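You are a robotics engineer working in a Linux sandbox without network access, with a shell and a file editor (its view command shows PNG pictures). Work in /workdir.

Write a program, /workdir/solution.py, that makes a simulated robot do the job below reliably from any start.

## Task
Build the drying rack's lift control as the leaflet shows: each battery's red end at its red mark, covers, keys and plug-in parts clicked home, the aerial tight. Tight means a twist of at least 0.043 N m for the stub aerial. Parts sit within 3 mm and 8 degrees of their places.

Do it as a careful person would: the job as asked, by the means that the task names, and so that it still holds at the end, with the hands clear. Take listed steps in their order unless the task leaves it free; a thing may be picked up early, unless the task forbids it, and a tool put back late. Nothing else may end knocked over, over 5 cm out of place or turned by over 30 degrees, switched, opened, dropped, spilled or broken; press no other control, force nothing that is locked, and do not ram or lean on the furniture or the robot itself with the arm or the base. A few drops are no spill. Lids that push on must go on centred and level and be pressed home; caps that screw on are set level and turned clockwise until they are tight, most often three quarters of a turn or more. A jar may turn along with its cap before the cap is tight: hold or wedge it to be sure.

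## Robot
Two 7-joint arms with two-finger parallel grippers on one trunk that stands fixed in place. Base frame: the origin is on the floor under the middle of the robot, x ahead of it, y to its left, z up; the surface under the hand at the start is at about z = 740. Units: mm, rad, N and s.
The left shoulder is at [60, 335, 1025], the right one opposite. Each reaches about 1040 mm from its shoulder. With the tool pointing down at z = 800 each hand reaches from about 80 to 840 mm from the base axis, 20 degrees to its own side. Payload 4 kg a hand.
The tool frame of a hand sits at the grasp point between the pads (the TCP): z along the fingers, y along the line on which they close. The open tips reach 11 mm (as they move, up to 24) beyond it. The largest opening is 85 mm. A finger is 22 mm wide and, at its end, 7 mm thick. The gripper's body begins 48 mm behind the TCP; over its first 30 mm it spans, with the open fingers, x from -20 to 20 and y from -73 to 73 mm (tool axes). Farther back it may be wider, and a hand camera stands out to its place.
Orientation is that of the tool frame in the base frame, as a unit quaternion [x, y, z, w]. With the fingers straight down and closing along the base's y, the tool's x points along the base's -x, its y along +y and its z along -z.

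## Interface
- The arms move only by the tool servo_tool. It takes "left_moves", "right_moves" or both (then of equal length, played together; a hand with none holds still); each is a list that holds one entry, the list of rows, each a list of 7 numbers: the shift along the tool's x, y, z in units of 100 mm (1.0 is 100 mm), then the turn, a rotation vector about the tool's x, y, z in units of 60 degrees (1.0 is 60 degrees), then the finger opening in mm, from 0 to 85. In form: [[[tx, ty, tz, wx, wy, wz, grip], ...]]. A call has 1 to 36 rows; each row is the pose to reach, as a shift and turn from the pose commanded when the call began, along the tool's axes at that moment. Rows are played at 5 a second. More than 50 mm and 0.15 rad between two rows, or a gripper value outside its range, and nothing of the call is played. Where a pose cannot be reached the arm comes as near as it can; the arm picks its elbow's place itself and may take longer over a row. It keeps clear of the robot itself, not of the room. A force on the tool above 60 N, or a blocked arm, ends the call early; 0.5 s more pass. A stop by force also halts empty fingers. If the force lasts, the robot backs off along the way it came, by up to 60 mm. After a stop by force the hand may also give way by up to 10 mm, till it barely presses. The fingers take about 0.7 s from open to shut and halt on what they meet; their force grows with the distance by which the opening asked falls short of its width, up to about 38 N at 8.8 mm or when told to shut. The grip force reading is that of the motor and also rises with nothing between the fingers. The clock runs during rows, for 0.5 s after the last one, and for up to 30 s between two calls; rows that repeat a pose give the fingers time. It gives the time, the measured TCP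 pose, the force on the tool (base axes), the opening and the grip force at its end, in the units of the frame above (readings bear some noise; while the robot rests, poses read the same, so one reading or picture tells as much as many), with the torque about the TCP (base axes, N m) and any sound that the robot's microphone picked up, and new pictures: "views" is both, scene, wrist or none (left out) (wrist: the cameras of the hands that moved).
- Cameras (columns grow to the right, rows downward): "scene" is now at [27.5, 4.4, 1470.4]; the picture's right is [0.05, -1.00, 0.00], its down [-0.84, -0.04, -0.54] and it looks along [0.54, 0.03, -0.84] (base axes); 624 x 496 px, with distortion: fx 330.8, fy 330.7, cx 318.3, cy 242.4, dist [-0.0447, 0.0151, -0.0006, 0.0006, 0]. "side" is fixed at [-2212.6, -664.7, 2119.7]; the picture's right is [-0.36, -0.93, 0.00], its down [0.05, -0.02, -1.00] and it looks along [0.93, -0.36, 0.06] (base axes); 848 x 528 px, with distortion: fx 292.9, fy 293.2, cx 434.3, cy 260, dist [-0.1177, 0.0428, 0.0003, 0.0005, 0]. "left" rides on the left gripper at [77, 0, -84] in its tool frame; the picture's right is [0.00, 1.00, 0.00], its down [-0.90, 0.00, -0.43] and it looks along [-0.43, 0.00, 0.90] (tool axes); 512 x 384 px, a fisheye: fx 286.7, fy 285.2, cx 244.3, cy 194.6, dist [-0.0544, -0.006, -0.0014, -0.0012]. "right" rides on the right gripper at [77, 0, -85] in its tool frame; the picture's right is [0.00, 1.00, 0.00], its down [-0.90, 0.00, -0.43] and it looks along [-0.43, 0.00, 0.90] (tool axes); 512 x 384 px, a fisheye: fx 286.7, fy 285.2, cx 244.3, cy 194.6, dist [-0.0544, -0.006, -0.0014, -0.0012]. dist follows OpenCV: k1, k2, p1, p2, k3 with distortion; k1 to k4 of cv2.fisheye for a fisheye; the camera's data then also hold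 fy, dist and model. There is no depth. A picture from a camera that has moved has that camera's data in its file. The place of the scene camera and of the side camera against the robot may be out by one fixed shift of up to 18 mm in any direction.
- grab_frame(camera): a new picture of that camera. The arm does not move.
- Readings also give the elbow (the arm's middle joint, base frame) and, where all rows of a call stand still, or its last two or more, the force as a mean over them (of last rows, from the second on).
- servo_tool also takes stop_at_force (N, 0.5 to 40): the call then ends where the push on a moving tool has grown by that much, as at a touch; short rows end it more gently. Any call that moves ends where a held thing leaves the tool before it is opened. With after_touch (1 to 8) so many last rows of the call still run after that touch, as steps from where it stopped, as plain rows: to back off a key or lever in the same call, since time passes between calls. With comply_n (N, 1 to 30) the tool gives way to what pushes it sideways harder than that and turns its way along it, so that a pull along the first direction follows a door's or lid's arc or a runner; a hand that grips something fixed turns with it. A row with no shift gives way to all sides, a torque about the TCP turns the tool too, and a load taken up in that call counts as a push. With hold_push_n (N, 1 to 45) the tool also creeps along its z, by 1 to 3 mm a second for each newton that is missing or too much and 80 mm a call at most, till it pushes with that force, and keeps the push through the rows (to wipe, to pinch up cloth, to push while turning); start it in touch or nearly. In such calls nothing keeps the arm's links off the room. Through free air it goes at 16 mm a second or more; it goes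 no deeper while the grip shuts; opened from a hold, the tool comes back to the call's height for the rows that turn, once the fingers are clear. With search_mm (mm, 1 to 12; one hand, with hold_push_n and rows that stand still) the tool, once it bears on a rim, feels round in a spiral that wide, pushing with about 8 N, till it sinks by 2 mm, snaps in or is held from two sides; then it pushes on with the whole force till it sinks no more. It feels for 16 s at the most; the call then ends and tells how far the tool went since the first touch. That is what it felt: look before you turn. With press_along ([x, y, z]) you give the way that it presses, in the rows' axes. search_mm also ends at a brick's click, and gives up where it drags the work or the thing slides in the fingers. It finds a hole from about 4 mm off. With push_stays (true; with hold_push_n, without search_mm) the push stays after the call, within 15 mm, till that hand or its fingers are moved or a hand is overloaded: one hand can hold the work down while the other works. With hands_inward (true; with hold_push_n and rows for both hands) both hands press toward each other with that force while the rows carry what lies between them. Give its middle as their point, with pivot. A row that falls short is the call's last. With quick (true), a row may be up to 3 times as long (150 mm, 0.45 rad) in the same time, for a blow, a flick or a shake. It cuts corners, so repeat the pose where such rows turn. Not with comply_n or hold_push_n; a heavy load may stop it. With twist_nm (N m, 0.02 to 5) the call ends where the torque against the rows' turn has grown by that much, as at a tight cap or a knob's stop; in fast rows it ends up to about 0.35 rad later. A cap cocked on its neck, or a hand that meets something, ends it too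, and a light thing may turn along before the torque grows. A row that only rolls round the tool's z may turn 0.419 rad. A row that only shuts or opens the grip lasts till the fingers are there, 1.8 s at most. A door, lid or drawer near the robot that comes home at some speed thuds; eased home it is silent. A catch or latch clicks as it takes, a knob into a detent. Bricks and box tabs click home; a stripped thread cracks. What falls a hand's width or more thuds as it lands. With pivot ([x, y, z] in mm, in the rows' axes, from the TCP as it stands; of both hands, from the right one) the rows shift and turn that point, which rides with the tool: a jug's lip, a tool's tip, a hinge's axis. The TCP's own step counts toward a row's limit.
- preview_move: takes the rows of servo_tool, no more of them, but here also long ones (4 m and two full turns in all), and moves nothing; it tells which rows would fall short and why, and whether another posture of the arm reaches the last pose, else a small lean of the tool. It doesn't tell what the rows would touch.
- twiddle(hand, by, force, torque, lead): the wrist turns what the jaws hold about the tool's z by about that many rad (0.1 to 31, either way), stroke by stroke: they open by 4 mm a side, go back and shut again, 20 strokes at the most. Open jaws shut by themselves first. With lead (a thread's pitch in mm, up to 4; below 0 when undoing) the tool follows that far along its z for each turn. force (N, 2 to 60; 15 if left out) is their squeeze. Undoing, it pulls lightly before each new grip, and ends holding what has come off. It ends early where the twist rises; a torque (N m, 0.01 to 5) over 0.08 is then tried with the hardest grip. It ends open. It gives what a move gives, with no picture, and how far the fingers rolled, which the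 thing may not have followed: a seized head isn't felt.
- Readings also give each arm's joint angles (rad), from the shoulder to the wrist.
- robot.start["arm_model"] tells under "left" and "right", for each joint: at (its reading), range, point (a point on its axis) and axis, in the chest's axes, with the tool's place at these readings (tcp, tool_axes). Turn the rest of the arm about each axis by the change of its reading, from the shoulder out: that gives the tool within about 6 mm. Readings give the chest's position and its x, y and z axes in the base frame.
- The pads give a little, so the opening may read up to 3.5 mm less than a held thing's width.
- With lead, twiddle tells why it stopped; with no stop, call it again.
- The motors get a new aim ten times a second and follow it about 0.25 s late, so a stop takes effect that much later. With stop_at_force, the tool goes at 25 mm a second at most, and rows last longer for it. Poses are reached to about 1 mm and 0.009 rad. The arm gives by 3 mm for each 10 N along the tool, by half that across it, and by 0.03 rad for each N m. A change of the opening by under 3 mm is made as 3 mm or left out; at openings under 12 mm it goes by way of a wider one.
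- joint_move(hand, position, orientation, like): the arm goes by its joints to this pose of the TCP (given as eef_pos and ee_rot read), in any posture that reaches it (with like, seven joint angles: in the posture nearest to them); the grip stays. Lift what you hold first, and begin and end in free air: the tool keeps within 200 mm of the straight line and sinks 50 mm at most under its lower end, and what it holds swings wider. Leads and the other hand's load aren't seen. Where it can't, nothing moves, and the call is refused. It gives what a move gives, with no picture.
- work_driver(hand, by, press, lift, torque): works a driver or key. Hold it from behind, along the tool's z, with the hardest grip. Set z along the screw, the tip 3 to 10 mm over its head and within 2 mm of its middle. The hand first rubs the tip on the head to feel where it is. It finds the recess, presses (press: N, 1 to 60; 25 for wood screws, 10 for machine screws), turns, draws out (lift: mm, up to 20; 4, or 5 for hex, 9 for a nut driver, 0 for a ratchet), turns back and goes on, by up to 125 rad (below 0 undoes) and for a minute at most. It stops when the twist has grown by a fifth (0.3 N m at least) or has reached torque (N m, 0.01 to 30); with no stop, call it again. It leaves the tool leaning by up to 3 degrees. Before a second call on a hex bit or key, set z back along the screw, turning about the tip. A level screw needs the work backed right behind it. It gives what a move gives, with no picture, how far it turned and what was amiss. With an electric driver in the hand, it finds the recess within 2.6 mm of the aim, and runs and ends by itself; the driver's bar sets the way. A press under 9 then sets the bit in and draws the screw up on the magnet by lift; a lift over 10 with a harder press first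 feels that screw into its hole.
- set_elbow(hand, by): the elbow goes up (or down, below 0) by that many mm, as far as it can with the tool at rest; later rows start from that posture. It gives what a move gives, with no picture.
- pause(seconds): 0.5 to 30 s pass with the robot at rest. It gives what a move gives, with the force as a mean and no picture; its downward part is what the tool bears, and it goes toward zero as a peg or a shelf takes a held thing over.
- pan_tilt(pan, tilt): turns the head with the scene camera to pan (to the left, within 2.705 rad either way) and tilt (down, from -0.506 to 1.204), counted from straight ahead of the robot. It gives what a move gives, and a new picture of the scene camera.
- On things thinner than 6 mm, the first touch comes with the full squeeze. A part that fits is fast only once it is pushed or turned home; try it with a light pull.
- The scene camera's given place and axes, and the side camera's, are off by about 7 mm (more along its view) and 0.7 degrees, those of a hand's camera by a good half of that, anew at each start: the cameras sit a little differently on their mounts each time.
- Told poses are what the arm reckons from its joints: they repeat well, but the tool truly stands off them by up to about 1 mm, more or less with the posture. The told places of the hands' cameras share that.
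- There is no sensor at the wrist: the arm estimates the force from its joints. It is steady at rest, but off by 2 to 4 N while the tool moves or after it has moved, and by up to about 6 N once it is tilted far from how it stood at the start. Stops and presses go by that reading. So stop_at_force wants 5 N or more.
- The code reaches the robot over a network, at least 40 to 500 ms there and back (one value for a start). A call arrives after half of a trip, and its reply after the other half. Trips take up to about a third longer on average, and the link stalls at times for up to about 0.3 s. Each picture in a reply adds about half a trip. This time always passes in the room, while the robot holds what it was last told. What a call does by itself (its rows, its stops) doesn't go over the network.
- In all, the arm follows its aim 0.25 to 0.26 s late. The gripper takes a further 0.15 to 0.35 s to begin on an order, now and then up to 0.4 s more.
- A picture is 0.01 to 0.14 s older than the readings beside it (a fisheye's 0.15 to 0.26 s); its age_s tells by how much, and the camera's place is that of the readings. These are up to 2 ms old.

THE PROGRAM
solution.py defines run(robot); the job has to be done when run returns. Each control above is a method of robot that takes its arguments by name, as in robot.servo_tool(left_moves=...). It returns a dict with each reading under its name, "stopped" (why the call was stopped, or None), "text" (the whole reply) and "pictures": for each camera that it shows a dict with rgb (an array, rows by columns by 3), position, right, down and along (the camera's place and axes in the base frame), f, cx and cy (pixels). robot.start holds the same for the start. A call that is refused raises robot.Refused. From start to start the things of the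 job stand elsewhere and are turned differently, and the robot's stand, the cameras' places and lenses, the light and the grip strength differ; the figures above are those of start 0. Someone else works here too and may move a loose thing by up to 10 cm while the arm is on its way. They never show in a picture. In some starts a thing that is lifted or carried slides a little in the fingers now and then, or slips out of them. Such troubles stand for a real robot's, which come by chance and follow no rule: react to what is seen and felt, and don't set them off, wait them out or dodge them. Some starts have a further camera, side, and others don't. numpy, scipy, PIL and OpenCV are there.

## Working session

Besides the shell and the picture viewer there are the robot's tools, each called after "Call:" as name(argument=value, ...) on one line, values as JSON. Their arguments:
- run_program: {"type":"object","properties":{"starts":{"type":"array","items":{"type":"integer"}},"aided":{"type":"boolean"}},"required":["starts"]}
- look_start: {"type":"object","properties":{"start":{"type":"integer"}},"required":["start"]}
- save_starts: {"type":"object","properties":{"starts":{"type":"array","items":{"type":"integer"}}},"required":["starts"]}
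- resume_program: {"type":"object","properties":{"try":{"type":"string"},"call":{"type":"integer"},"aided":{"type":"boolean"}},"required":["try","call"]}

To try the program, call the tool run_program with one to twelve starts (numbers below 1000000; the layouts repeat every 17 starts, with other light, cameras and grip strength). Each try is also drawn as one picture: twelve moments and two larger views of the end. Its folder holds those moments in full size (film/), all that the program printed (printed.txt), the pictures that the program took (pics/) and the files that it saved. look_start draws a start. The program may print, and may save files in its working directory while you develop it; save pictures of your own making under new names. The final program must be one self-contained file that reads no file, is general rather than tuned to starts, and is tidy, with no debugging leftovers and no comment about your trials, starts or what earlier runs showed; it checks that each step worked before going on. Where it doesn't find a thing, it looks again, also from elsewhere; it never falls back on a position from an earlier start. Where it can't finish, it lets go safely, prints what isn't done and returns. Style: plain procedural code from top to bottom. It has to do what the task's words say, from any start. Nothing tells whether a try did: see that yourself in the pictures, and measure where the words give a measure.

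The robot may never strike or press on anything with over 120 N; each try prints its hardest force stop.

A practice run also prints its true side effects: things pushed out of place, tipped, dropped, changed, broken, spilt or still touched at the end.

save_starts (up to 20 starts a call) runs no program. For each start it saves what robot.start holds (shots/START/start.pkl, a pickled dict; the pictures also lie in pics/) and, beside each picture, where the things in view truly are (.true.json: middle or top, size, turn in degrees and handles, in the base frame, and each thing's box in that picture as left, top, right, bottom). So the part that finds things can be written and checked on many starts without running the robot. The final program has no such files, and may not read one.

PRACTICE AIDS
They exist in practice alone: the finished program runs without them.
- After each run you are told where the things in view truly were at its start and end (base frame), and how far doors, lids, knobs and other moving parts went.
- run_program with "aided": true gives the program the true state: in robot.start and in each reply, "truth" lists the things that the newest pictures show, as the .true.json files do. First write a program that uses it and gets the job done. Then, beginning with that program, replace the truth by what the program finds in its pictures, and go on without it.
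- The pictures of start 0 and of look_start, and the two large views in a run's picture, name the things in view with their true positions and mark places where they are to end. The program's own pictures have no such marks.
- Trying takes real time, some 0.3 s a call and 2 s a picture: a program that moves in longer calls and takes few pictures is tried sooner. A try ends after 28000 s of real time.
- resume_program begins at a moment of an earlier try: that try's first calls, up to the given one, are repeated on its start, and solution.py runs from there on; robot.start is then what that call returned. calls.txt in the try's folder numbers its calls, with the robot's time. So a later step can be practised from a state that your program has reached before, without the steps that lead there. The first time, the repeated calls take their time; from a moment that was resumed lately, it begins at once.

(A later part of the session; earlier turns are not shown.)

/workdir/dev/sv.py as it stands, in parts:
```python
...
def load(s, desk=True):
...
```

```bash
cd /workdir; cat src/c_vision.py src/g_find.py
```

```text
# ---------------------------------------------------------------- pictures

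# Each colour runs from its dull to its glossy look (see hues), and has a width.
COLOURS = {
    "table": ((0, 0, -0.25), (0, 0, 0.05), 0.03),
    "beige": ((0.16, 0.08, 0.1), (0.16, 0.08, 0.5), 0.025),
    "white": ((0.11, 0.11, 0.2), (0.14, 0.13, 1.1), 0.04),
    "grey": ((0.07, 0.19, -0.6), (0.08, 0.2, -0.05), 0.035),
    "black": ((0.03, 0.05, -1.5), (0.1, 0.16, -0.55), 0.05),
    "red": ((1.3, 0.06, -0.8), (0.5, 0.12, 0.05), 0.09),
    "green": ((-0.55, -0.42, -0.9), (-0.17, -0.11, -0.15), 0.06),
    "blue": ((-0.38, 0.7, -0.7), (-0.07, 0.36, 0.1), 0.08),
    "yellow": ((0.28, -1.15, -0.5), (0.17, -0.3, 0.4), 0.08),
    "orange": ((0.95, -0.75, -0.6), (0.55, -0.35, 0.1), 0.08),
    "purple": ((0.44, 0.76, -0.5), (0.21, 0.37, 0), 0.06),
}


def tip(opening):
    """How far the finger tips reach beyond the grasp point."""
    return np.sqrt(57.15 ** 2 - (opening / 2 - 5) ** 2) - 32.7


def finger_pieces(opening):
    z = tip(opening)
    return [piece for s in (-1, 1) for piece in (box(0, s * (opening / 2 + 3.4), 23.5, 8.5, z - 40, z + 1),
                                                 box(0, s * (opening / 2 + 11), 22, 12, z - 60, z - 5))]


def finger_faces(opening):
    """The light sides of the two finger tips, which face the camera."""
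    faces = [mark(rect(19.8 - tip(opening), s * (opening / 2 + 4.5), 34.5, 5.2), 10.5) for s in (-1, 1)]
    return model(placed(faces, frame(axes=turn("y", 90))), 1.0)


def table_tint(logs):
    """The two colour ratios of the light green top, which is the commonest green thing in view."""
    tints = logs[logs[..., 2] > 4, :2]
    green, level = -tints.mean(1), 0.1
    for _ in range(8):
        level = (np.percentile(green, 10) + np.median(green[green >= min(level, green.max())])) / 2
    return np.median(tints[green >= level], 0)


def hues(hand, image):
    """Per pixel the logarithms of red / green, blue / green and brightness, less those of the table nearby."""
    r, g, b = np.log(image + 4).transpose(2, 0, 1)
    logs = np.dstack([r - g, b - g, (r + g + b) / 3])
    smooth = cv2.blur(logs, (5, 5))
    if hand not in S.tint:
        S.tint[hand] = table_tint(smooth)
    tint = S.tint[hand]
    for reach in (0.07, 0.05):
        bare = (norm(smooth[..., :2] - tint, axis=2) < reach) & (smooth[..., 2] > 3.6)
        tint = np.median(smooth[bare, :2], 0) if bare.any() else tint
    bare = cv2.erode(bare.astype(np.float32), np.ones((5, 5)))[..., None] + 1e-6
    small = cv2.resize(np.dstack([logs * bare, bare]), None, fx=0.25, fy=0.25, interpolation=cv2.INTER_AREA)
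    near = sum(cv2.GaussianBlur(small, (0, 0), width) * weight for width, weight in ((2.5, 1), (8, 0.02), (30, 0.0004)))
    return logs - cv2.resize(near[..., :3] / near[..., 3:], logs.shape[1::-1])


def odds(values):
    """Per pixel and colour, from 0 to 1, how well that colour fits."""
    fits = []
    for dull, glossy, width in COLOURS.values():
        scale = np.float32([1 / width, 1 / width, 0.3 / width])
        line, off = np.float32(np.subtract(glossy, dull)) * scale, (values - np.float32(dull)) * scale
        off -= np.clip(off @ line / (line @ line), 0, 1)[..., None] * line
        fits.append(1 / (1 + off ** 2 @ np.float32([0.5, 0.5, 0.5])) ** 2)
    fits = dict(zip(COLOURS, fits / np.maximum(np.max(fits, 0), 0.05)))
    return {**fits, "black": np.maximum(fits["black"], 0.6 * fits["grey"]), "grey": np.maximum(fits["grey"], 0.5 * fits["black"])}


def make_view(hand, picture, tool, opening):
    axes = Rotation.from_matrix(np.array([picture[k] for k in ("right", "down", "along")]).T).as_matrix()
    image = cv2.GaussianBlur(picture["rgb"].astype(np.float32), (0, 0), 0.6)
    return SimpleNamespace(hand=hand, picture=picture, told=frame(picture["position"], axes), tool=tool, opening=opening,
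                           image=image, odds=odds(hues(hand, image)), screens=placed(finger_pieces(opening), tool))


def camera(view):
    return view.told @ S.mount[view.hand]


def project(view, T, points):
    """Pixels of points that are given in the frame T."""
    c, p = apply(inv(camera(view)) @ T, points), view.picture
    r = np.hypot(c[..., 0], c[..., 1])
    angle = np.arctan2(r, c[..., 2])
    scale = angle * np.polyval([*p["dist"][::-1], 1], angle ** 2) / np.maximum(r, 1e-9)
    return np.stack([p["cx"] + p["f"] * c[..., 0] * scale, p["cy"] + p["fy"] * c[..., 1] * scale], -1)


def sample(image, uv, mode=cv2.INTER_CUBIC):
    return cv2.remap(image, uv.astype(np.float32), None, mode, borderMode=cv2.BORDER_REPLICATE)


def in_picture(view, uv):
    h, w = view.image.shape[:2]
    centred = np.abs(uv - [w / 2, h / 2])
    return (centred[..., 0] < w / 2 - 6) & (centred[..., 1] < h / 2 - 6) & (norm(centred, axis=-1) < 270)


def outline(view, m, T):
    """The model's edge points that the view shows: their indices, pixels and normals."""
    eye = camera(view)[:3, 3]
    i = visible(m, apply(inv(T), eye))
    i = i[~hidden(view.screens, eye, apply(T, m.P[i]))]
    i = i[in_picture(view, project(view, T, m.P[i]))]
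    uv = project(view, T, m.P[i])
    return i, uv, unit(project(view, T, m.P[i] + 0.2 * m.along[i]) - uv)[:, ::-1] * [1, -1]


def find_edges(view, m, T, reach):
    """For each edge point the image edge within reach pixels, with the normal and a weight."""
    i, uv, n = outline(view, m, T)
    if len(i) == 0:
        return i, uv, n, np.zeros(0)
    s = np.arange(-reach - 1, reach + 1.01, 0.5)
    line = uv[:, None] + s[:, None] * n[:, None]
    profile = sum(sample(view.image, line + k * (n[:, None, ::-1] * [1, -1])) for k in (-1.2, 0, 1.2)) / 3
    slope = norm(profile[:, 2:] - profile[:, :-2], axis=2)
    before, at, after, s = slope[:, :-2], slope[:, 1:-1], slope[:, 2:], s[2:-2]
    peak = (at >= after) & (at > before)
    k = np.arange(len(i)), np.argmax(peak * np.sqrt(at) * np.exp(-(s / reach) ** 2), 1)
    a, b, c = before[k], at[k], after[k]
    offset = s[k[1]] + 0.25 * np.clip((a - c) / np.minimum(a - 2 * b + c, -1e-6), -2, 2)
    return i, uv + offset[:, None] * n, n, peak[k] * b ** 2 / (b ** 2 + 100)


def adjust(scene, spread, reaches, x=None):
    """Fits unknowns x, known to about their spread; scene(x) lists (view, model, frame).

    Returns x and the share of edge points that found their edge.
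    """
    x, prior = np.zeros(len(spread)) if x is None else x, np.diag(1 / np.array(spread, float) ** 2)
    for reach in reaches:
        found = [find_edges(view, m, T, reach) for view, m, T in scene(x)]
        weight = np.concatenate([f[3] for f in found])
        misses = [np.concatenate([((project(view, T, m.P[i]) - uv) * n).sum(1)
                                  for (view, m, T), (i, uv, n, _) in zip(scene(x + dx), found)])
                  for dx in np.vstack([0 * x, 1e-3 * np.eye(len(x))])]
        J, step = (np.array(misses[1:]) - misses[0]).T / 1e-3, 0 * x
        for _ in range(8):
            miss = misses[0] + J @ step
            JW = J.T * weight / (1 + (miss / max(0.6, reach / 5)) ** 2)
            step = -np.linalg.solve(JW @ J + prior, JW @ misses[0] + prior @ x)
        x = x + step
    return x, (weight * (np.abs(miss) < 1)).sum() / max(len(miss), 1)


def fit(views, m, T, spread, reaches=(8, 6, 4, 3, 2), axes=np.eye(3)):
    """The frame near T at which the model matches; spread is for shifts and turns along the axes."""
    centre = frame(apply(T, m.P.mean(0)), axes)
    local = inv(centre) @ T
    x, share = adjust(lambda x: [(view, m, centre @ nudge(x) @ local) for view in views], spread, reaches)
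    return centre @ nudge(x) @ local, share



# ---------------------------------------------------------------- finding the parts

CELL = 2.0


def align(views):
    """Rough camera mounts: those with which the pictures agree best about what lies on the table."""
    points = lattice(S.desk, np.arange(S.ends[0] + 10, S.ends[1] - 10, 4), np.arange(10, S.foot - 20, 4), 9)
    x, spread = np.zeros(12), np.array([4, 4, 4, 0.4, 0.4, 0.4] * 2)
    seen = np.array([cv2.erode(np.uint8(spread_out(view, [], points)[1]), np.ones((7, 7)))
                     & (norm(points - camera(view)[:3, 3], axis=2) < 350) for view in views])

    def misses(x, images):
        S.mount = {hand: nudge(d) for hand, d in zip(HANDS, (x * spread).reshape(2, 6))}
        values = np.array([sample(image, project(view, np.eye(4), points)) for view, image in zip(views, images)])
        return np.r_[(values - (values * seen).sum(0) / np.maximum(seen.sum(0), 1))[seen > 0], x]

    for blur in (8, 8, 5, 5, 3, 3, 2):
        images = [cv2.GaussianBlur(view.odds["table"], (0, 0), blur) for view in views]
        miss = misses(x, images)
        J = np.array([(misses(x + dx, images) - miss) / 0.2 for dx in 0.2 * np.eye(12)]).T
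        x -= np.linalg.lstsq(J, miss, rcond=None)[0]
    misses(x, images)


def calibrate(views, things):
    """Exact camera mounts from the edges of things that lie flat, and of the fingers."""
    before = dict(S.mount)
    pairs = [(view, k) for k, item in enumerate(things) for view in views_of(views, item.T)]
    fingers = [(SimpleNamespace(**{**vars(view), "screens": []}), finger_faces(view.opening), view.tool) for view in views]

    def scene(x, more):
        S.mount = {hand: before[hand] @ nudge(d) for hand, d in zip(HANDS, x[:12].reshape(2, 6))}
        frames = [flat(*item.T[:2, 3] + [dx, dy], S.table, yaw) @ frame(axes=item.T[:3, :3])
                  for item, (dx, dy, yaw) in zip(things, x[12:].reshape(-1, 3))]
        return [(view, things[k].model, frames[k]) for view, k in pairs] + more

    spread = [6, 6, 6, 1, 1, 1] * 2 + [4, 4, 4] * len(things)
    x, _ = adjust(lambda x: scene(x, []), spread, (6, 5, 4, 3, 2))
    x, _ = adjust(lambda x: scene(x, fingers), spread, (5, 4, 3, 2), x)
    scene(x, fingers)


def views_of(views, T):
    """The nearest of the views that show the place."""
    views = [view for view in views if in_picture(view, project(view, T, np.zeros(3)))]
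    away = [norm(camera(view)[:3, 3] - T[:3, 3]) for view in views]
    return [view for view, d in zip(views, away) if d < min(away) + 110]


def grown(mask, cells):
    return cv2.dilate(np.uint8(mask), cv2.getStructuringElement(cv2.MORPH_ELLIPSE, (2 * round(cells) + 1,) * 2)) > 0


def paint(pieces, eye, radius, cell):
    """Masks by colour of the pieces, as the eye sees them against the plane z = 0, and of a ring around them."""
    half = int((radius + 8) / cell)
    image = np.zeros((2 * half + 1,) * 2, np.uint8)
    for p in sorted(pieces, key=lambda p: p.V[:, 2].max() + 0.01 * (not p.solid)):
        if p.colour and (p.solid or p.N[0] @ (eye - p.V[0]) > 0):
            xy = eye[:2] + (p.V[:, :2] - eye[:2]) * eye[2] / (eye[2] - p.V[:, 2:])
            hull = cv2.convexHull(np.int32(16 * (xy / cell + half)))
            cv2.fillConvexPoly(image, hull, list(COLOURS).index(p.colour), shift=4)
    masks = {colour: image == k for k, colour in enumerate(COLOURS) if k and (image == k).any()}
    return {**masks, "ring": grown(image, 6 / cell) & ~grown(image, 2 / cell)}


def with_ring(maps, item):
    """Adds how well each place would do for the ring: best is the table, worst the thing's own colour."""
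    return {**maps, "ring": 0.3 * maps["table"] + 0.7 * (1 - maps[item.pieces[0].colour])}


def blend(means, masks):
    """One score from 0 to 1, out of how well each mask was met."""
    weights = {colour: masks[colour].sum() ** 0.5 for colour in means if colour != "ring"}
    body = sum(w * np.log(np.maximum(means[colour], 0) + 0.03) for colour, w in weights.items())
    return np.exp(body / sum(weights.values())) * means["ring"] ** 2


def plan_view(views, points):
    """The colours' odds at the points, most of all from the views that look straight down on them."""
    total, weights = 0, 1e-6
    for view in views:
        values, seen = spread_out(view, view.odds.values(), points)
        weight = seen * np.maximum(unit(camera(view)[:3, 3] - points)[..., 2], 0) ** 10
        total, weights = total + values * weight, weights + weight
    return dict(zip(COLOURS, np.float32(total / weights)))


def likeness(views, item, T):
    """How well the views show the thing's colours at this frame, from 0 to 1."""
    base = frame(apply(T, PARTS[item.kind].centre))
    pieces = placed(item.pieces, inv(base) @ T)
    radius = 1.2 * max(norm(p.V, axis=1).max() for p in pieces)
    sums, counts = {}, {}
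    for view in views:
        masks = paint(pieces, camera(view)[:3, 3] - base[:3, 3], radius, 1.0)
        steps = np.arange(len(masks["ring"])) - len(masks["ring"]) // 2
        values, seen = spread_out(view, view.odds.values(), lattice(base, steps, steps))
        maps = with_ring(dict(zip(COLOURS, values)), item)
        for colour, mask in masks.items():
            if (mask & seen).any():
                sums[colour] = sums.get(colour, 0) + maps[colour][mask & seen].sum()
                counts[colour] = counts.get(colour, 0) + (mask & seen).sum()
    if "ring" not in sums or len(sums) < 2:
        return 0.0
    return blend({colour: sums[colour] / counts[colour] for colour in sums}, counts)


def resting(kind, axes):
    """The frame of a part that lies on z = 0 with these axes, over the origin."""
    p = PARTS[kind]
    return frame(-axes @ p.centre * [1, 1, 0] - UP * min((piece.V @ axes[2]).min() for piece in p.pieces), axes)


def matches(item, maps, points):
    """For each way that the thing can lie, the places where its look from above fits the maps best."""
    found, maps = [], with_ring(maps, item)
    for axes in PARTS[item.kind].lies:
        T = resting(item.kind, axes)
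        radius = max(norm(p.V[:, :2], axis=1).max() for p in placed(item.pieces, T))
        best, turned = np.zeros((2, *points.shape[:2]))
        ways = max(len(PARTS[item.kind].seats), 1) if axes[2, 2] == 1 else 1
        for yaw in range(0, 360 // ways, 15 if radius < 50 else 6):
            masks = paint(placed(item.pieces, flat(0, 0, 0, yaw) @ T), UP * 1e5, radius, CELL)
            score = blend({c: cv2.filter2D(maps[c], -1, np.float32(m / m.sum())) for c, m in masks.items()}, masks)
            best, turned = np.maximum(best, score), np.where(score > best, yaw, turned)
        for _ in range(3):
            k = np.unravel_index(best.argmax(), best.shape)
            found.append((best[k], flat(*points[k][:2], S.table, turned[k] + heading(S.desk[:, 0])) @ T))
            best[norm(points - points[k], axis=2) < radius + 4] = 0
    return [T for score, T in found if score > max(0.15, 0.6 * max(score for score, _ in found))]


def settle(views, item, T, perched=False):
    """Fits the thing near T, at the same height and tilt unless it is perched.  Returns a score and its frame."""
    views = views_of(views, T)
    if not views:
        return 0.0, T
    if perched:
        T, share = fit(views, item.model, T, [4, 4, 5, 6, 6, 6], (10, 8, 6, 4, 3, 2, 2))
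    else:
        T, share = fit(views, item.model, T, [4, 4, 0.05, 0.02, 0.02, 6])
    return share * likeness(views, item, T), T


def perch(views, item, score, T, guesses=()):
    """Tries whether the thing leans or lies on something, rather than flat as at T."""
    fits, centre = [(score, T)], apply(T, PARTS[item.kind].centre)
    leans = [s * 11 * axis for s in (-1, 1) for axis in T[:3, :3].T if abs(axis[2]) < 0.5]
    guesses = [*guesses] + [frame((*centre[:2], S.table + 3)) @ resting(item.kind, tilted(lean) @ T[:3, :3])
                            for lean in [(0, 0, 0)] + (leans if score < 0.5 else [])]
    for guess in guesses:
        better, found = settle(views, item, guess, True)
        if better > 1.06 * score and apply(found, PARTS[item.kind].centre)[2] > centre[2] + 1.5:
            fits.append((better, found))
    return max(fits, key=lambda found: found[0])


def footprint(item, points, margin):
    corners = np.vstack([p.V for p in placed(item.pieces, item.T)])
    hull = cv2.convexHull(np.int32(np.round(apply(inv(S.desk), corners - points[0, 0] + S.desk[:3, 3])[:, :2] / CELL)))
    return grown(cv2.fillConvexPoly(np.zeros(points.shape[:2], np.uint8), hull, 1), margin / CELL)


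def runs(row):
    """Where each stretch of true values begins and ends."""
    return np.flatnonzero(np.diff(np.r_[0, row, 0])).reshape(-1, 2)


def find_leaflets(views):
    """Finds over which spans of the table the leaflets stand."""
    xs, sheet = np.arange(*S.ends, 2), S.desk @ frame((0, S.foot, 0), turn("x", 67))
    covered = plan_view(views, lattice(sheet, xs, np.arange(16, 48, 4)))["table"].mean(0) < 0.4
    covered = cv2.morphologyEx(np.uint8(covered)[None], cv2.MORPH_OPEN, np.ones((1, 61)))[0]
    S.leaflets = backdrop([(xs[a] - 2, xs[b - 1] + 2) for a, b in runs(covered)])


def map_clutter(maps, points):
    """Boxes over all else: low ones for the beige rests and what peeps from under a part, the others with their tops at z = 0."""
    x, y, _ = apply(inv(S.desk), points).transpose(2, 0, 1)
    inside = (x > S.ends[0] + 12) & (x < S.ends[1] - 12) & (y > 12) & (sum(maps.values()) > 0.3)
    rests = inside & (maps["beige"] > np.maximum(maps["table"], 0.5)) & (y < S.foot + 40)
    other = inside & (maps["table"] < 0.5) & ~grown(rests, 1) & (y < S.foot - 12)
    near = np.any([footprint(item, points, 16) for item in S.things], 0)

    def boxes(mask, cells, low, high):
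        mask = cv2.morphologyEx(np.uint8(mask), cv2.MORPH_OPEN, np.ones((cells, cells)))
        return placed([box((x[0, a] + x[0, b - 1]) / 2, at, CELL * (b - a), 2 * CELL, low, high)
                       for row, at in zip(mask[::2], y[::2, 0]) for a, b in runs(row)], S.desk)

    S.rests, S.clutter = boxes(rests, 2, 0, 7.5) + boxes(other & near, 3, 0, 10), boxes(other & ~near, 3, -100, 0)


def locate(views, kinds):
    """Finds the shell and these loose parts, the large ones first, and maps all else that is in the way."""
    points = lattice(S.desk, np.arange(S.ends[0] - 20, S.ends[1], CELL), np.arange(-10, S.wall, CELL), 10)
    views = [SimpleNamespace(**{**vars(view), "screens": view.screens + S.leaflets}) for view in views]
    maps = plan_view(views, points)
    S.things = []
    for item in [S.shell] + [thing(kind) for kind in sorted(kinds, key=lambda kind: -PARTS[kind].size.prod())]:
        found = [settle(views, item, T) for T in matches(item, maps, points)] or [(0, np.eye(4))]
        doubts = [1 if item is S.shell else 1 + (norm(T[:3, 3] - S.shell.T[:3, 3]) / 600) ** 4 for _, T in found]
        (score, T), doubt = max(zip(found, doubts), key=lambda pair: pair[0][0] / pair[1])
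        if 0 < score < 0.7 and item is not S.shell:
            score, T = perch(views, item, score, T)
        log("  locate", item.kind, "%.2f" % score, d6(T))  #D
        if score / doubt > 0.12:
            item.T = T
            S.things.append(item)
            taken = footprint(item, points, 4)
            for colour in maps:
                maps[colour][taken] = 0.8 * (colour == "table")
        elif item is S.shell:
            raise Trouble("the shell is not to be seen")
    map_clutter(maps, points)


def feel_table():
    """Touches a bare spot of the table near the shell with the finger tips, for its exact height."""
    blocks, balls = obstacles(), hand_balls(0)
    ways = [(strain(hand, T) + worry(gap(balls, T, blocks) - 10) + cost + (hand != S.hand), hand, T)
            for spot, cost in bare_spots(S.shell, blocks, 12) for hand in HANDS
            for T in (frame(spot + UP * tip(0), tool_axes(yaw)) for yaw in range(0, 360, 45))]
    _, hand, T = min(ways, key=lambda way: way[0])
    use(hand)
    travel(hand, raised(T, 14), grip=0)
    S.table += lower(hand, raised(T, -25), 10, step=1.5) - 25
    log("table", hand, S.table)  #D
    move(hand, raised(T, HOVER), step=12)


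def first_look():
    """Finds the table, calibrates the cameras on the large parts and then finds all the parts."""
    first = draw_back()
    find_desk(first)
    views = tour()
    align(views)
    locate(views, ("plate", "cover"))
    if LOG: pickle.dump(dict(first=pack(first), views=pack(views), truths=[S.robot.start.get("truth") or []] + S.robot.truths, reply={k: v for k, v in S.reply.items() if k != "pictures"}), open("survey.pkl", "wb"))  #D
    feel_table()
    calibrate(views, S.things)
    find_desk(first + views)
    find_leaflets(views)
    locate(views, S.todo)


def dimple(views, T):
    """How much darker the middle of a key's lower face looks than its rim; undecided if no view shows that face."""
    steps = np.arange(-6, 6.1, 1.5)
    ring = np.maximum(*np.abs(np.meshgrid(steps, steps)))
    total, weights = 0.12 * 0.02, 0.02
    for view in views:
        (light,), seen = spread_out(view, [np.log(view.image.sum(2) + 10)], lattice(T, steps, steps))
        weight = seen.all() * max(unit(T[:3, 3] - camera(view)[:3, 3]) @ T[:3, 2], 0) ** 3
        total, weights = total + weight * (np.median(light[ring == 4.5]) - light[ring < 2].mean()), weights + weight
    return total / weights


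def socket_down(views, item):
    """A key's frame, or that frame turned over, whichever has the socket in its lower face."""
    over = item.T @ frame(UP * PARTS[item.kind].size[2], turn("x", 180))
    log("  dimple", item.kind, "%.2f %.2f" % (dimple(views, item.T), dimple(views, over)))  #D
    return max(item.T, over, key=lambda T: dimple(views, T))


def inspect(item):
    """Looks at the thing from two sides, close by, and fits it anew."""
    centre, size = centre_of(item), PARTS[item.kind].size
    along = item.T[:3, np.argmax(size)] if abs(item.T[2, np.argmax(size)]) < 0.7 else S.desk[:3, 0]
    slant = along * [1, 1, 0] * (1.1 if item.kind in KEY_X else 0.5)
    views = []
    for wish in (slant - UP, -slant - UP):
        hand, T = vantage(centre, 145 + size.max() / 4, lambda ray, roll: between(ray, wish) / 2.5)
        if hand:
            views.append(look_from(hand, T))
            views[-1].screens += S.leaflets
    lying = frame((*centre[:2], S.table)) @ resting(item.kind, levelled(item.kind, item.T))
    score, T = perch(views, item, *settle(views, item, lying), [item.T])
    show("inspect", views, item, T, score)  #D
    if score < 0.15:
        raise Trouble("the %s is not where it was" % item.kind)
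    item.T = T
    if item.kind in KEY_X:
        item.T = socket_down(views, item)


def relocate(view, item, limit):
    """Fits the thing anew just before it is touched; it may be off by so much."""
    score, T = settle([view], item, item.T)
    show("relocate", [view], item, T, score)  #D
    if score < 0.15 or norm(apply(T, PARTS[item.kind].centre) - centre_of(item)) > limit:
        raise Trouble("the %s is not where it was" % item.kind)
    item.T = T
```

```bash
cd /workdir/runs/027_start0; grep -n '  #3[12][0-9] \|  #33[0-9] \|  #34[0-5] \|  #39[0-9]\|  #4[01][0-9]' log.txt | cut -c1-330
```

```text
440:  #310 grab_frame {'camera': 'right'}
442:  #311 servo r 2  [643.4, -115.7, 789.3] F [0.2, 0.2, -0.5] g 30.0 el [346, -80, 1207] q [ 0.7  1.1  0.8  1.1 -0.6  1.2 -1.6]
443:  #312 servo r 6 {'stop_at_force': 12} [643.1, -115.3, 767.4] F [1.1, 0.7, 1.0] g 30.0 el [350, -77, 1196] q [ 0.7  1.1  0.8  1.1 -0.6  1.2 -1.6]
444:  #313 servo r 6  [643.0, -115.3, 767.3] F [1.0, 0.8, 1.0] g 18.5 el [350, -77, 1196] q [ 0.7  1.1  0.8  1.1 -0.6  1.2 -1.6]
445:  #314 servo r 4  [643.2, -115.9, 797.4] F [1.2, 1.2, -0.8] g 18.5 el [344, -82, 1211] q [ 0.7  1.1  0.8  1.1 -0.6  1.2 -1.6]
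446:  #315 set_e r  {'hand': 'right', 'by': 100} [643.2, -115.9, 797.6] F [0.0, 0.5, -0.9] g 18.5 el [374, -158, 1246] q [ 0.5  1.   0.2  1.  -0.   1.1 -1.8] right hand out of reach, approached as far as the arm can: row 1
447:  #316 servo r 23  [506.7, -0.2, 797.3] F [1.7, 0.3, -0.5] g 18.5 el [337, -215, 1320] q [ 0.4  0.8 -0.4  1.6  0.4  0.7 -0.4]
448:  #317 grab_frame {'camera': 'right'}
450:  #318 servo r 3  [506.1, -1.1, 774.8] F [2.0, 0.4, 1.4] g 18.5 el [345, -207, 1309] q [ 0.4  0.8 -0.3  1.6  0.5  0.6 -0.4]
451:  #319 servo r 6 {'stop_at_force': 12} [506.4, -0.5, 767.6] F [0.3, 0.7, 4.6] g 18.5 el [348, -204, 1305] q [ 0.4  0.8 -0.3  1.6  0.5  0.6 -0.4]
452:  #320 servo r 4  [506.5, -0.5, 766.5] F [0.1, 0.7, 2.3] g 28.3 el [348, -204, 1304] q [ 0.4  0.8 -0.3  1.6  0.5  0.6 -0.4]
453:  #321 servo r 7  [506.2, -0.8, 821.8] F [0.6, 0.6, 0.0] g 28.3 el [327, -223, 1332] q [ 0.4  0.8 -0.4  1.6  0.4  0.7 -0.3]
455:  #322 servo r 33  [495.1, -7.6, 810.3] F [0.6, 0.7, 2.6] g 31.2 el [337, -241, 1329] q [ 0.3  0.8 -0.4  2.3  2.8  0.7  0.5]
456:  #323 grab_frame {'camera': 'right'}
458:  #324 servo r 2  [495.4, -6.0, 787.3] F [1.4, -0.3, 2.3] g 31.2 el [360, -238, 1306] q [ 0.3  0.8 -0.4  2.2  2.8  0.7  0.5]
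459:  #325 servo r 6 {'stop_at_force': 12} [495.9, -6.2, 765.2] F [1.4, 3.5, 0.8] g 31.2 el [378, -233, 1283] q [ 0.3  0.9 -0.4  2.2  2.9  0.8  0.5]
460:  #326 servo r 6  [495.7, -6.2, 765.2] F [1.3, 3.6, 1.0] g 18.0 el [377, -233, 1283] q [ 0.3  0.9 -0.4  2.2  2.9  0.8  0.5]
461:  #327 servo r 4  [495.3, -6.5, 795.7] F [1.6, 1.6, -0.9] g 18.0 el [353, -243, 1314] q [ 0.3  0.8 -0.4  2.2  2.8  0.7  0.5]
462:  #328 set_e r  {'hand': 'right', 'by': 100} [495.3, -6.2, 795.6] F [2.0, 0.9, 0.4] g 18.0 el [341, -225, 1320] q [ 0.4  0.8 -0.3  2.3  2.9  0.7  0.4] right hand out of reach, approached as far as the arm can: row 1
463:  #329 servo r 36  [499.0, 9.8, 794.9] F [2.4, 0.2, 0.0] g 18.0 el [267, -50, 1261] q [ 1.   1.  -0.1  1.4  0.9  1.1 -1.3]
464:  #330 servo r 16  [500.0, 15.5, 796.1] F [0.9, 1.1, -0.9] g 18.0 el [353, -47, 1129] q [ 0.8  1.3 -0.7  1.   1.3  1.9 -2.5] right hand out of reach, approached as far as the arm can: row 13 (row 13: the arm would meet the other arm; short by 1.0 mm and 0.105 rad)
465:  #331 grab_frame {'camera': 'right'}
467:  #332 servo r 3  [500.0, 15.5, 796.2] F [1.0, 1.1, -0.8] g 18.0 el [353, -47, 1129] q [ 0.8  1.3 -0.7  1.   1.3  1.9 -2.5] right hand out of reach, approached as far as the arm can: row 1 (row 1: the arm would meet the other arm; short by 8.0 mm and 0.035 rad)
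468:  #333 servo r 22 {'stop_at_force': 12} [500.0, 15.5, 796.2] F [0.9, 1.1, -0.8] g 18.0 el [353, -47, 1129] q [ 0.8  1.3 -0.7  1.   1.3  1.9 -2.5] right hand out of reach, approached as far as the arm can: row 2 (row 2: the arm would meet the other arm; short by 3.0 mm and 0.017 rad)
469:  #334 servo r 1  [502.5, 16.2, 828.0] F [2.0, 3.7, -2.1] g 18.0 el [338, -45, 1160] q [ 0.8  1.3 -0.6  1.   1.3  1.8 -2.4]
471:  #335 servo r 3  [502.6, 16.7, 870.2] F [0.8, 3.4, -1.3] g 18.0 el [316, -44, 1197] q [ 0.9  1.2 -0.5  1.   1.1  1.8 -2.4]
472:  #336 set_e r  {'hand': 'right', 'by': 100} [502.6, 16.8, 870.4] F [1.3, 2.6, -1.2] g 18.0 el [275, -21, 1214] q [ 1.   1.1 -0.2  1.   0.9  1.7 -2.3] right hand out of reach, approached as far as the arm can: row 1
473:  #337 servo r 36  [496.6, -0.7, 869.9] F [1.2, 0.8, 0.5] g 18.0 el [319, -270, 1351] q [ 0.3  0.7 -0.8  2.   1.6  0.7  0.5]
474:  #338 servo r 15  [494.6, -6.5, 794.6] F [1.5, 1.1, 0.4] g 18.0 el [400, -307, 1272] q [ 0.1  1.  -0.8  2.2  2.6  0.8  0.9]
475:  #339 grab_frame {'camera': 'right'}
477:  #340 servo r 3  [495.3, -6.4, 773.0] F [1.9, 0.5, 1.6] g 18.0 el [416, -303, 1248] q [ 0.1  1.  -0.8  2.2  2.7  0.9  0.9]
478:  #341 servo r 6 {'stop_at_force': 12} [495.2, -6.4, 765.1] F [0.0, -0.9, 3.2] g 18.0 el [421, -301, 1239] q [ 0.1  1.  -0.7  2.2  2.7  0.9  0.9]
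479:  #342 servo r 4  [495.0, -6.4, 764.6] F [0.0, -0.7, 2.6] g 28.1 el [422, -301, 1238] q [ 0.1  1.1 -0.7  2.2  2.7  0.9  0.8]
480:  #343 servo r 7  [495.3, -6.6, 819.2] F [1.2, -0.6, 0.1] g 28.3 el [379, -312, 1298] q [ 0.1  0.9 -0.8  2.2  2.6  0.7  0.9]
481:  #344 set_e r  {'hand': 'right', 'by': 100} [495.1, -6.6, 819.0] F [0.6, 1.5, 0.2] g 28.3 el [320, -232, 1341] q [ 0.4  0.7 -0.3  2.3  2.9  0.6  0.4] right hand out of reach, approached as far as the arm can: row 1
482:  #345 servo r 36  [313.7, 113.5, 911.5] F [1.5, 0.9, 0.4] g 85.2 el [162, -139, 1386] q [ 1.1  0.5 -0.1  1.6  0.3  0.9 -1.3]
538:  #390 servo r 22 {'stop_at_force': 12} [499.5, 15.6, 795.6] F [1.5, 2.6, 0.4] g 18.5 el [321, -32, 1167] q [ 0.9  1.2 -0.5  1.1 -2.  -1.7  0.5] right hand out of reach, approached as far as the arm can: row 3 (row 3: the arm would meet the other arm; short by 4.0 mm and 0.017 rad)
539:  #391 servo r 1  [497.3, 12.6, 827.6] F [1.2, 2.4, -1.2] g 18.5 el [317, -40, 1189] q [ 0.9  1.2 -0.5  1.1 -2.  -1.7  0.5]
541:  #392 servo r 3  [497.5, 12.8, 869.5] F [2.2, 1.8, -3.3] g 18.5 el [311, -49, 1213] q [ 0.9  1.1 -0.5  1.1 -2.  -1.7  0.6]
542:  #393 set_e r  {'hand': 'right', 'by': 100} [497.3, 12.9, 869.3] F [1.6, 1.7, -2.8] g 18.5 el [269, -27, 1229] q [ 1.   1.1 -0.2  1.1 -2.3 -1.6  0.6] right hand out of reach, approached as far as the arm can: row 1
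543:  #394 servo r 25  [494.8, -8.3, 795.5] F [2.0, 1.7, 0.4] g 18.5 el [185, -13, 1272] q [ 1.2  0.9  0.9  2.3 -2.5  0.9 -0.9]
544:  #395 grab_frame {'camera': 'right'}
546:  #396 servo r 3  [494.5, -8.4, 773.2] F [0.4, 1.2, 1.1] g 18.5 el [194, 1, 1247] q [ 1.2  1.   0.8  2.3 -2.6  0.9 -0.9]
547:  #397 servo r 6 {'stop_at_force': 12} [495.0, -8.0, 765.8] F [0.7, 1.8, 4.3] g 18.5 el [197, 6, 1238] q [ 1.2  1.   0.8  2.3 -2.6  0.9 -0.9]
548:  #398 servo r 4  [494.8, -8.0, 764.9] F [1.4, 2.3, 1.6] g 28.3 el [197, 7, 1237] q [ 1.2  1.   0.8  2.3 -2.6  0.9 -0.9]
549:  #399 servo r 7  [495.1, -8.8, 820.4] F [0.3, 1.5, -0.1] g 28.3 el [174, -31, 1298] q [ 1.2  0.9  0.9  2.3 -2.4  0.8 -0.9]
550:  #400 set_e r  {'hand': 'right', 'by': 100} [495.1, -7.7, 819.9] F [0.4, 0.9, 0.5] g 28.3 el [234, -118, 1344] q [ 0.9  0.7  0.4  2.3 -2.8  0.6 -0.4] right hand out of reach, approached as far as the arm can: row 1
551:  #401 servo r 36  [365.4, 77.8, 912.0] F [0.8, 1.0, 0.4] g 85.2 el [116, -155, 1403] q [ 1.3  0.4  0.3  1.8 -3.  -0.6 -3.1] right hand out of reach, approached as far as the arm can: row 28 (row 28: joint 5, 7 at its end (1 is at the shoulder); short by 10.0 mm and 0.157 ra
552:  #402 servo r 13  [366.6, 77.0, 912.3] F [1.4, 2.0, 0.5] g 85.2 el [116, -153, 1403] q [ 1.3  0.4  0.3  1.8 -3.  -0.6 -3.1] right hand out of reach, approached as far as the arm can: row 1 (row 1: joint 5, 7 at its end (1 is at the shoulder); short by 7.0 mm and 0.105 rad)
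554:  #403 servo r 1  [366.7, 77.1, 912.6] F [1.3, 2.0, 0.4] g 85.2 el [116, -154, 1403] q [ 1.3  0.4  0.3  1.8 -3.  -0.6 -3.1]
555:  #404 servo r 15  [367.2, 77.0, 912.5] F [0.8, 2.0, 0.5] g 85.2 el [111, -150, 1402] q [ 1.3  0.5  0.4  1.8 -3.  -0.6 -3.1] right hand out of reach, approached as far as the arm can: row 2 (row 2: joint 5, 7 at its end (1 is at the shoulder); short by 7.0 mm and 0.105 rad)
556:  #405 servo r 13  [368.4, 75.9, 912.2] F [0.5, 2.2, 0.3] g 85.2 el [112, -151, 1402] q [ 1.3  0.5  0.4  1.8 -3.  -0.6 -3.1] right hand out of reach, approached as far as the arm can: row 1 (row 1: joint 5, 7 at its end (1 is at the shoulder); short by 7.0 mm and 0.105 rad)
558:  #406 servo r 1  [368.4, 76.0, 912.3] F [0.6, 2.2, 0.3] g 85.2 el [112, -151, 1402] q [ 1.3  0.5  0.4  1.8 -3.  -0.6 -3.1]
559:  #407 servo r 15  [368.3, 76.1, 913.5] F [0.8, 2.1, -0.4] g 85.2 el [107, -148, 1401] q [ 1.3  0.5  0.4  1.8 -3.  -0.6 -3.1] right hand out of reach, approached as far as the arm can: row 2 (row 2: joint 5, 7 at its end (1 is at the shoulder); short by 8.0 mm and 0.105 rad)
560:  #408 servo r 13  [369.3, 75.0, 913.3] F [0.0, 2.3, -0.7] g 85.2 el [108, -148, 1401] q [ 1.3  0.5  0.4  1.8 -3.  -0.6 -3.1] right hand out of reach, approached as far as the arm can: row 1 (row 1: joint 5, 7 at its end (1 is at the shoulder); short by 8.0 mm and 0.105 rad)
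562:  #409 servo r 1  [369.3, 75.1, 913.5] F [0.1, 2.4, -0.8] g 85.2 el [108, -148, 1401] q [ 1.3  0.5  0.4  1.8 -3.  -0.6 -3.1]
563:  #410 servo r 15  [370.5, 75.4, 914.3] F [0.2, 2.1, -1.0] g 85.2 el [108, -149, 1402] q [ 1.3  0.5  0.4  1.8 -3.  -0.6 -3.1] right hand out of reach, approached as far as the arm can: row 2 (row 2: joint 5, 7 at its end (1 is at the shoulder); short by 8.0 mm and 0.105 rad)
564:  #411 servo r 13  [371.2, 74.3, 914.0] F [0.5, 1.7, -0.4] g 85.2 el [106, -147, 1401] q [ 1.4  0.5  0.4  1.8 -3.  -0.6 -3.1] right hand out of reach, approached as far as the arm can: row 1 (row 1: joint 5, 7 at its end (1 is at the shoulder); short by 8.0 mm and 0.105 rad)
566:  #412 servo r 1  [371.1, 74.5, 914.5] F [0.6, 1.8, -0.5] g 85.2 el [106, -147, 1401] q [ 1.4  0.5  0.4  1.8 -3.  -0.6 -3.1]
567:  #413 servo r 36  [345.2, -246.1, 914.0] F [0.1, 1.1, 0.1] g 85.2 el [127, -366, 1439] q [-0.4  0.2 -0.8  2.2 -2.9 -0.7  1.7]
568:  #414 servo r 12  [339.9, -320.1, 870.6] F [1.6, 1.2, 0.9] g 85.2 el [173, -455, 1411] q [-0.8  0.4 -1.   2.3 -2.6 -0.7  2.5]
```

```bash
cd /workdir; grep -rl "preview" runs/*/calls.txt runs/*/printed.txt runs/*/log.txt 2>/dev/null | head; grep -rl "joint_move" runs/*/calls.txt | head; python3 - <<'E'
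import pickle,glob
d=pickle.load(open(sorted(glob.glob('shots/*/start.pkl'))[0],'rb'))
print(d.keys()); import pprint; pprint.pprint(d['arm_model'],width=170,compact=True)
E
```

```text
runs/005_start0/calls.txt
dict_keys(['stopped', 'text', 'clock', 'left_eef_pos', 'left_ee_rot', 'left_contact_force', 'left_moment', 'left_grip_width', 'left_finger_force', 'left_joint angles', 'left_elbow', 'right_eef_pos', 'right_ee_rot', 'right_contact_force', 'right_moment', 'right_grip_width', 'right_finger_force', 'right_joint angles', 'right_elbow', 'chest position', 'chest axes', 'head pan, tilt', 'pictures', 'arm_model'])
{'left': {'at': [-0.02356, 0.56182, -0.6901, 1.30987, 0.35238, 1.39277, 2.48866],
          'axis': [[0.0, 0.0, -1.0], [-0.0235, 0.9997, 0.0], [0.5326, 0.0125, 0.8463], [0.5204, 0.7837, -0.3391], [0.7823, -0.5968, -0.1786], [0.6066, 0.795, 0.0005],
                   [-0.0009, 0.0013, -1.0]],
          'point': [[60.0, 330.0, -128.4], [59.9, 335.4, 0.0], [171.8, 344.4, 178.0], [280.5, 342.0, 358.3], [440.2, 212.6, 323.2], [523.0, 149.3, 304.3],
                    [522.7, 149.4, 136.8]],
          'range': [[-3.05433, 3.05433], [-2.19911, 2.19911], [-3.05433, 3.05433], [0.03491, 2.53073], [-3.05433, 3.05433], [-2.04204, 2.04204], [-3.05433, 3.05433]],
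          'slides': [False, False, False, False, False, False, False],
          'tcp': [522.6, 149.5, -5.2],
          'tool_axes': [[-1.0, -0.0012, 0.0009], [-0.0012, 1.0, 0.0013], [-0.0009, 0.0013, -1.0]]},
 'right': {'at': [-0.31957, 0.51574, -0.88733, 1.5118, 0.40684, 1.30847, 2.53108],
           'axis': [[0.0, 0.0, 1.0], [0.3142, 0.9494, 0.0], [-0.4682, 0.155, -0.8699], [-0.442, 0.8114, 0.3824], [-0.7914, -0.5534, 0.2596], [-0.573, 0.8195, 0.0003],
                    [0.0005, -0.0001, 1.0]],
           'point': [[60.0, -330.0, -128.4], [58.3, -335.1, 0.0], [154.8, -373.8, 183.0], [250.5, -401.2, 368.5], [412.6, -280.7, 316.8], [496.3, -221.9, 289.3],
                     [496.2, -221.7, 121.8]],
           'range': [[-3.05433, 3.05433], [-2.19911, 2.19911], [-3.05433, 3.05433], [0.03491, 2.53073], [-3.05433, 3.05433], [-2.04204, 2.04204], [-3.05433, 3.05433]],
           'slides': [False, False, False, False, False, False, False],
           'tcp': [496.1, -221.7, -20.2],
           'tool_axes': [[-1.0, 0.0004, 0.0005], [0.0004, 1.0, 0.0001], [-0.0005, 0.0001, -1.0]]}}
```

View /workdir/runs/027_start0/film.png

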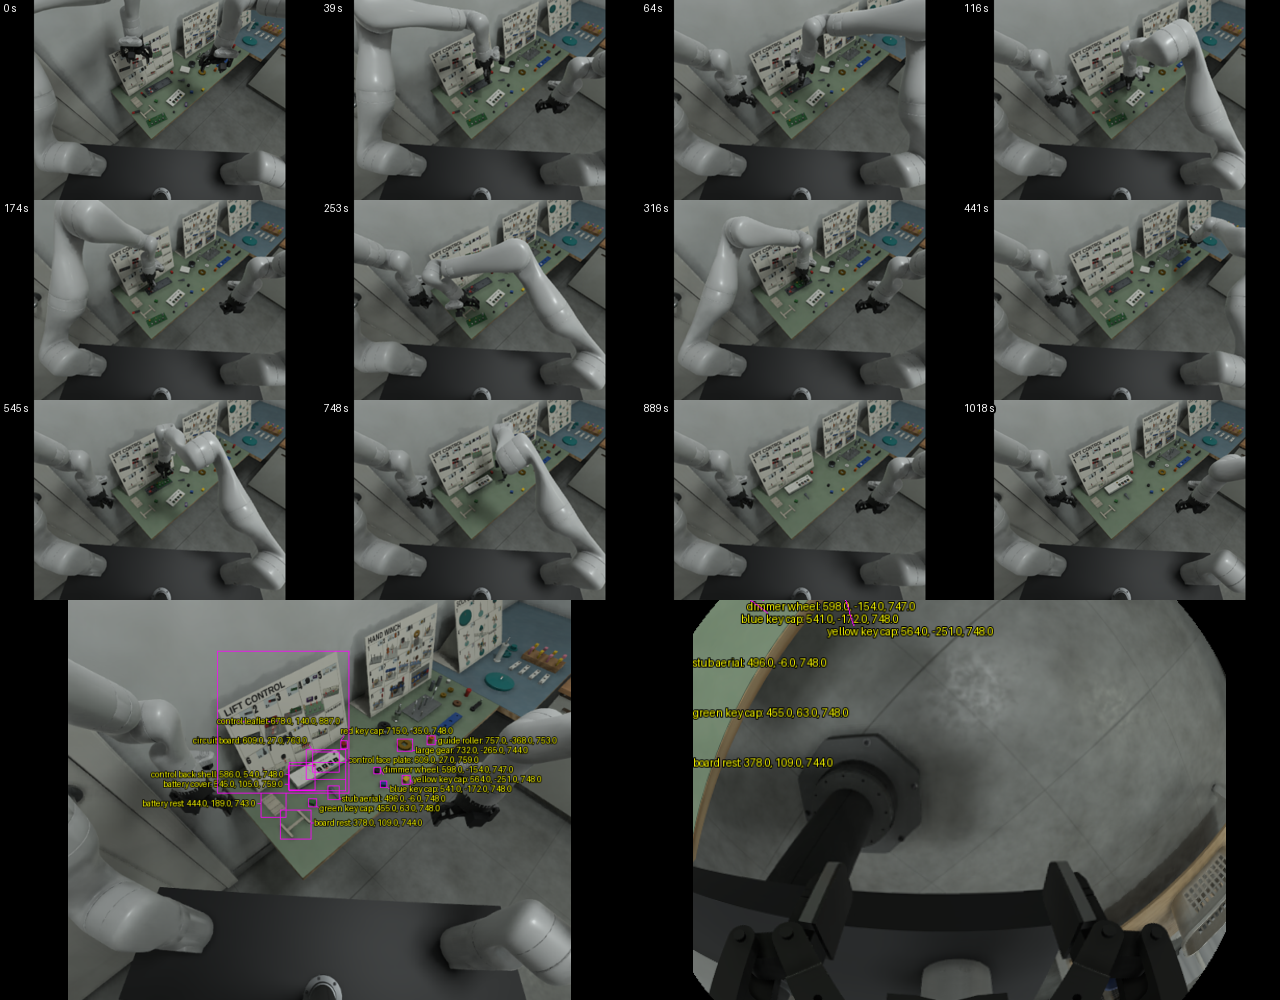

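```bash
cd /workdir; grep -n "preview" runs/005_start0/calls.txt | head; grep -n -i -B1 -A8 "row" runs/005_start0/printed.txt | cut -c1-400 | head -60; grep -n "preview" runs/005_start0/solution.py; grep -h "  #" runs/026_start0/log.txt runs/027_start0/log.txt | grep -o "(row [0-9]*: [^;]*" | sed 's/(row [0-9]*: //' | sort | uniq -c
```

```text
150:150 179.6 s preview_move
8-above [429.8   4.9 775.4] [-0.2 -0.1  0.4] [-0.6, -1.0, 0.9] [0.16, -0.11, 0.0] 0.0 28.2 67.5
9:stopped stopped in row 11 (left hand): the force on the tool changed by as much as was asked; the commanded pose now lies on the row's line, as far along as the tool got
10-touch 0 [429.5   4.8 763.8] [0. 0. 0.] [1.5, 0.9, 0.8] [-0.2, 0.32, 0.1] 0.0 28.1 70.5
11-up [430.2   5.1 773.9] [0.7 0.3 0.1] [0.8, -2.6, -0.7] [0.27, 0.17, 0.06] 0.0 27.9 71.4
12-above [429.9   4.5 774.9] [-0.1 -0.5 -0.1] [-1.1, 0.2, -1.6] [-0.11, -0.13, 0.09] 16.1 0.1 74.3
13:stopped stopped in row 10 (left hand): the force on the tool changed by as much as was asked; the commanded pose now lies on the row's line, as far along as the tool got
14-touch 16 [429.4   4.4 764.2] [0. 0. 0.] [0.0, -0.1, 0.5] [-0.05, 0.11, 0.04] 16.1 0.0 77.0
15-up [429.9   5.1 774.1] [ 0.5  0.7 -0.1] [-0.1, 1.0, -0.4] [-0.27, -0.13, 0.04] 16.1 0.0 78.0
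16-above [429.3   4.9 775. ] [-0.7 -0.1  0. ] [-1.1, 0.1, 1.5] [-0.11, -0.17, 0.06] 28.1 0.0 80.9
17:stopped stopped in row 12 (left hand): the force on the tool changed by as much as was asked; the commanded pose now lies on the row's line, as far along as the tool got
18-touch 28 [429.4   4.7 763.5] [0. 0. 0.] [-1.3, 0.1, 2.0] [-0.08, -0.19, 0.04] 28.1 0.0 84.0
19-up [429.6   4.7 773.6] [0.2 0.  0.1] [-0.2, 0.5, 1.2] [-0.21, -0.06, 0.03] 28.1 0.0 85.0
20-still [430.4   5.1 829.8] [ 0.4  0.1 -0.2] [-0.9, -0.8, -1.1] [0.02, -0.14, 0.01] 84.7 0.0 87.5
21-still [430.4   5.  829.9] [ 0.4  0.  -0.1] [-1.0, -0.8, -1.2] [0.0, -0.15, -0.01] 84.7 0.1 88.4
22-still [430.4   5.1 829.9] [ 0.4  0.1 -0.1] [-0.9, -0.9, -1.1] [0.01, -0.1, -0.01] 84.7 0.0 89.3
23-still [430.4   5.  829.9] [ 0.4  0.  -0.1] [-1.1, -0.8, -1.1] [-0.02, -0.13, 0.01] 84.7 0.1 90.3
24-still [430.4   5.1 829.9] [ 0.4  0.1 -0.1] [-0.9, -0.8, -1.2] [0.01, -0.12, -0.01] 84.7 0.1 91.2
25-x+ [430.4   5.1 829.9] [ 0.15  0.1  -0.1 ] [-1.0, -0.7, -1.1] [-0.01, -0.16, 0.0] 84.7 0.1 92.1
--
49-open 0 [ 520.1 -129.6  830.5] [0.1 0.4 0.5] [1.1, 1.3, 1.2] [-0.21, 0.06, 0.07] 0.0 28.2 175.8
50:{'stopped': None, 'text': 'every row is in reach', 'every row is in reach': '', 'truth': [{'name': 'control back shell', 'centre': [583.0, 55.0, 748.0], 'size': [200.0, 58.0, 17.0], 'yaw': -52.0, 'tilt': 0, 'foot_top_z': [740.0, 757.0]}, {'name': 'battery', 'centre': [371.0, 180.0, 747.0], 'size': [50.0, 14.0, 14.0], 'yaw': 112.0, 'tilt': 135, 'foot_top_z': [737.0, 757.0]}, {'name': 'battery', 
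51-other (array([380.1, 200. , 949.7]), array([[-0.999984  , -0.00400396, -0.00399596],
52-       [-0.00399596,  0.99999   , -0.00200798],
53-       [ 0.00400396, -0.00199198, -0.99999   ]]))
54-other (array([380. , 200. , 949.6]), array([[-0.999974  , -0.00400594, -0.00599592],
55-       [-0.00399394,  0.99999   , -0.00201197],
56-       [ 0.00600392, -0.00198797, -0.99998   ]]))
57-other (array([380.9, 199.6, 950. ]), array([[ 9.00263777e-06, -9.99990997e-01, -4.24324327e-03],
58-       [-9.99990997e-01,  9.00263777e-06, -4.24324327e-03],
89:            print(robot.preview_move(right_moves=[[[0,0,0,0,0,0,85]]]))
      8 joint 5, 7 at its end (1 is at the shoulder)
      6 the arm would meet the other arm
```

```bash
cd /workdir; sed -n 1,140p runs/027_start0/log.txt | grep '  #' | cut -c1-200 | awk 'NR>=86 && NR<=125'
```

```text
  #86 grab_frame {'camera': 'right'}
  #87 set_e r  {'hand': 'right', 'by': 100} [360.4, 84.2, 818.7] F [0.5, 0.5, -1.3] g 85.2 el [277, -51, 1253] q [ 0.9  1.  -0.3  1.1  0.4  1.5  1.9] right hand out of reach, approached as far as the 
  #88 servo r 35  [291.9, 13.0, 819.6] F [1.3, 1.2, -0.5] g 85.2 el [251, -237, 1388] q [ 0.5  0.5 -0.4  2.3 -0.9  0.2  0.2]
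  #89 grab_frame {'camera': 'right'}
  #90 servo r 19  [340.5, -320.4, 869.9] F [1.8, 1.2, -0.1] g 85.2 el [156, -303, 1434] q [ 0.3  0.2  0.4  2.3 -0.1  0.6  0.1]
  #91 servo l 16  [326.2, 49.3, 804.6] F [-0.5, 1.1, -0.5] g 61.2 el [269, 218, 1373] q [ 0.5  0.6 -0.4  2.   0.4  0.6 -0.2]
  #92 grab_frame {'camera': 'left'}
  #93 servo l 2  [326.2, 50.3, 781.7] F [1.1, 0.4, -0.7] g 61.2 el [279, 204, 1361] q [ 0.5  0.7 -0.4  2.   0.4  0.5 -0.2]
  #94 servo l 6 {'stop_at_force': 12} [326.5, 50.0, 759.8] F [-0.6, 0.9, 0.3] g 61.2 el [288, 189, 1349] q [ 0.6  0.7 -0.3  2.1  0.5  0.5 -0.2]
  #95 servo l 6  [326.1, 49.8, 761.1] F [-1.7, 0.7, 4.9] g 48.7 el [288, 189, 1350] q [ 0.6  0.7 -0.3  2.1  0.5  0.5 -0.2]
  #96 servo l 4  [326.9, 50.4, 789.9] F [1.6, -0.7, -0.2] g 48.7 el [275, 209, 1366] q [ 0.5  0.6 -0.4  2.   0.4  0.6 -0.2]
  #97 servo l 16  [604.9, 30.4, 798.2] F [-1.3, 0.1, 0.3] g 48.7 el [398, 221, 1250] q [ 0.3  1.  -0.4  1.1  0.4  1.1  0.2]
  #98 grab_frame {'camera': 'left'}
```

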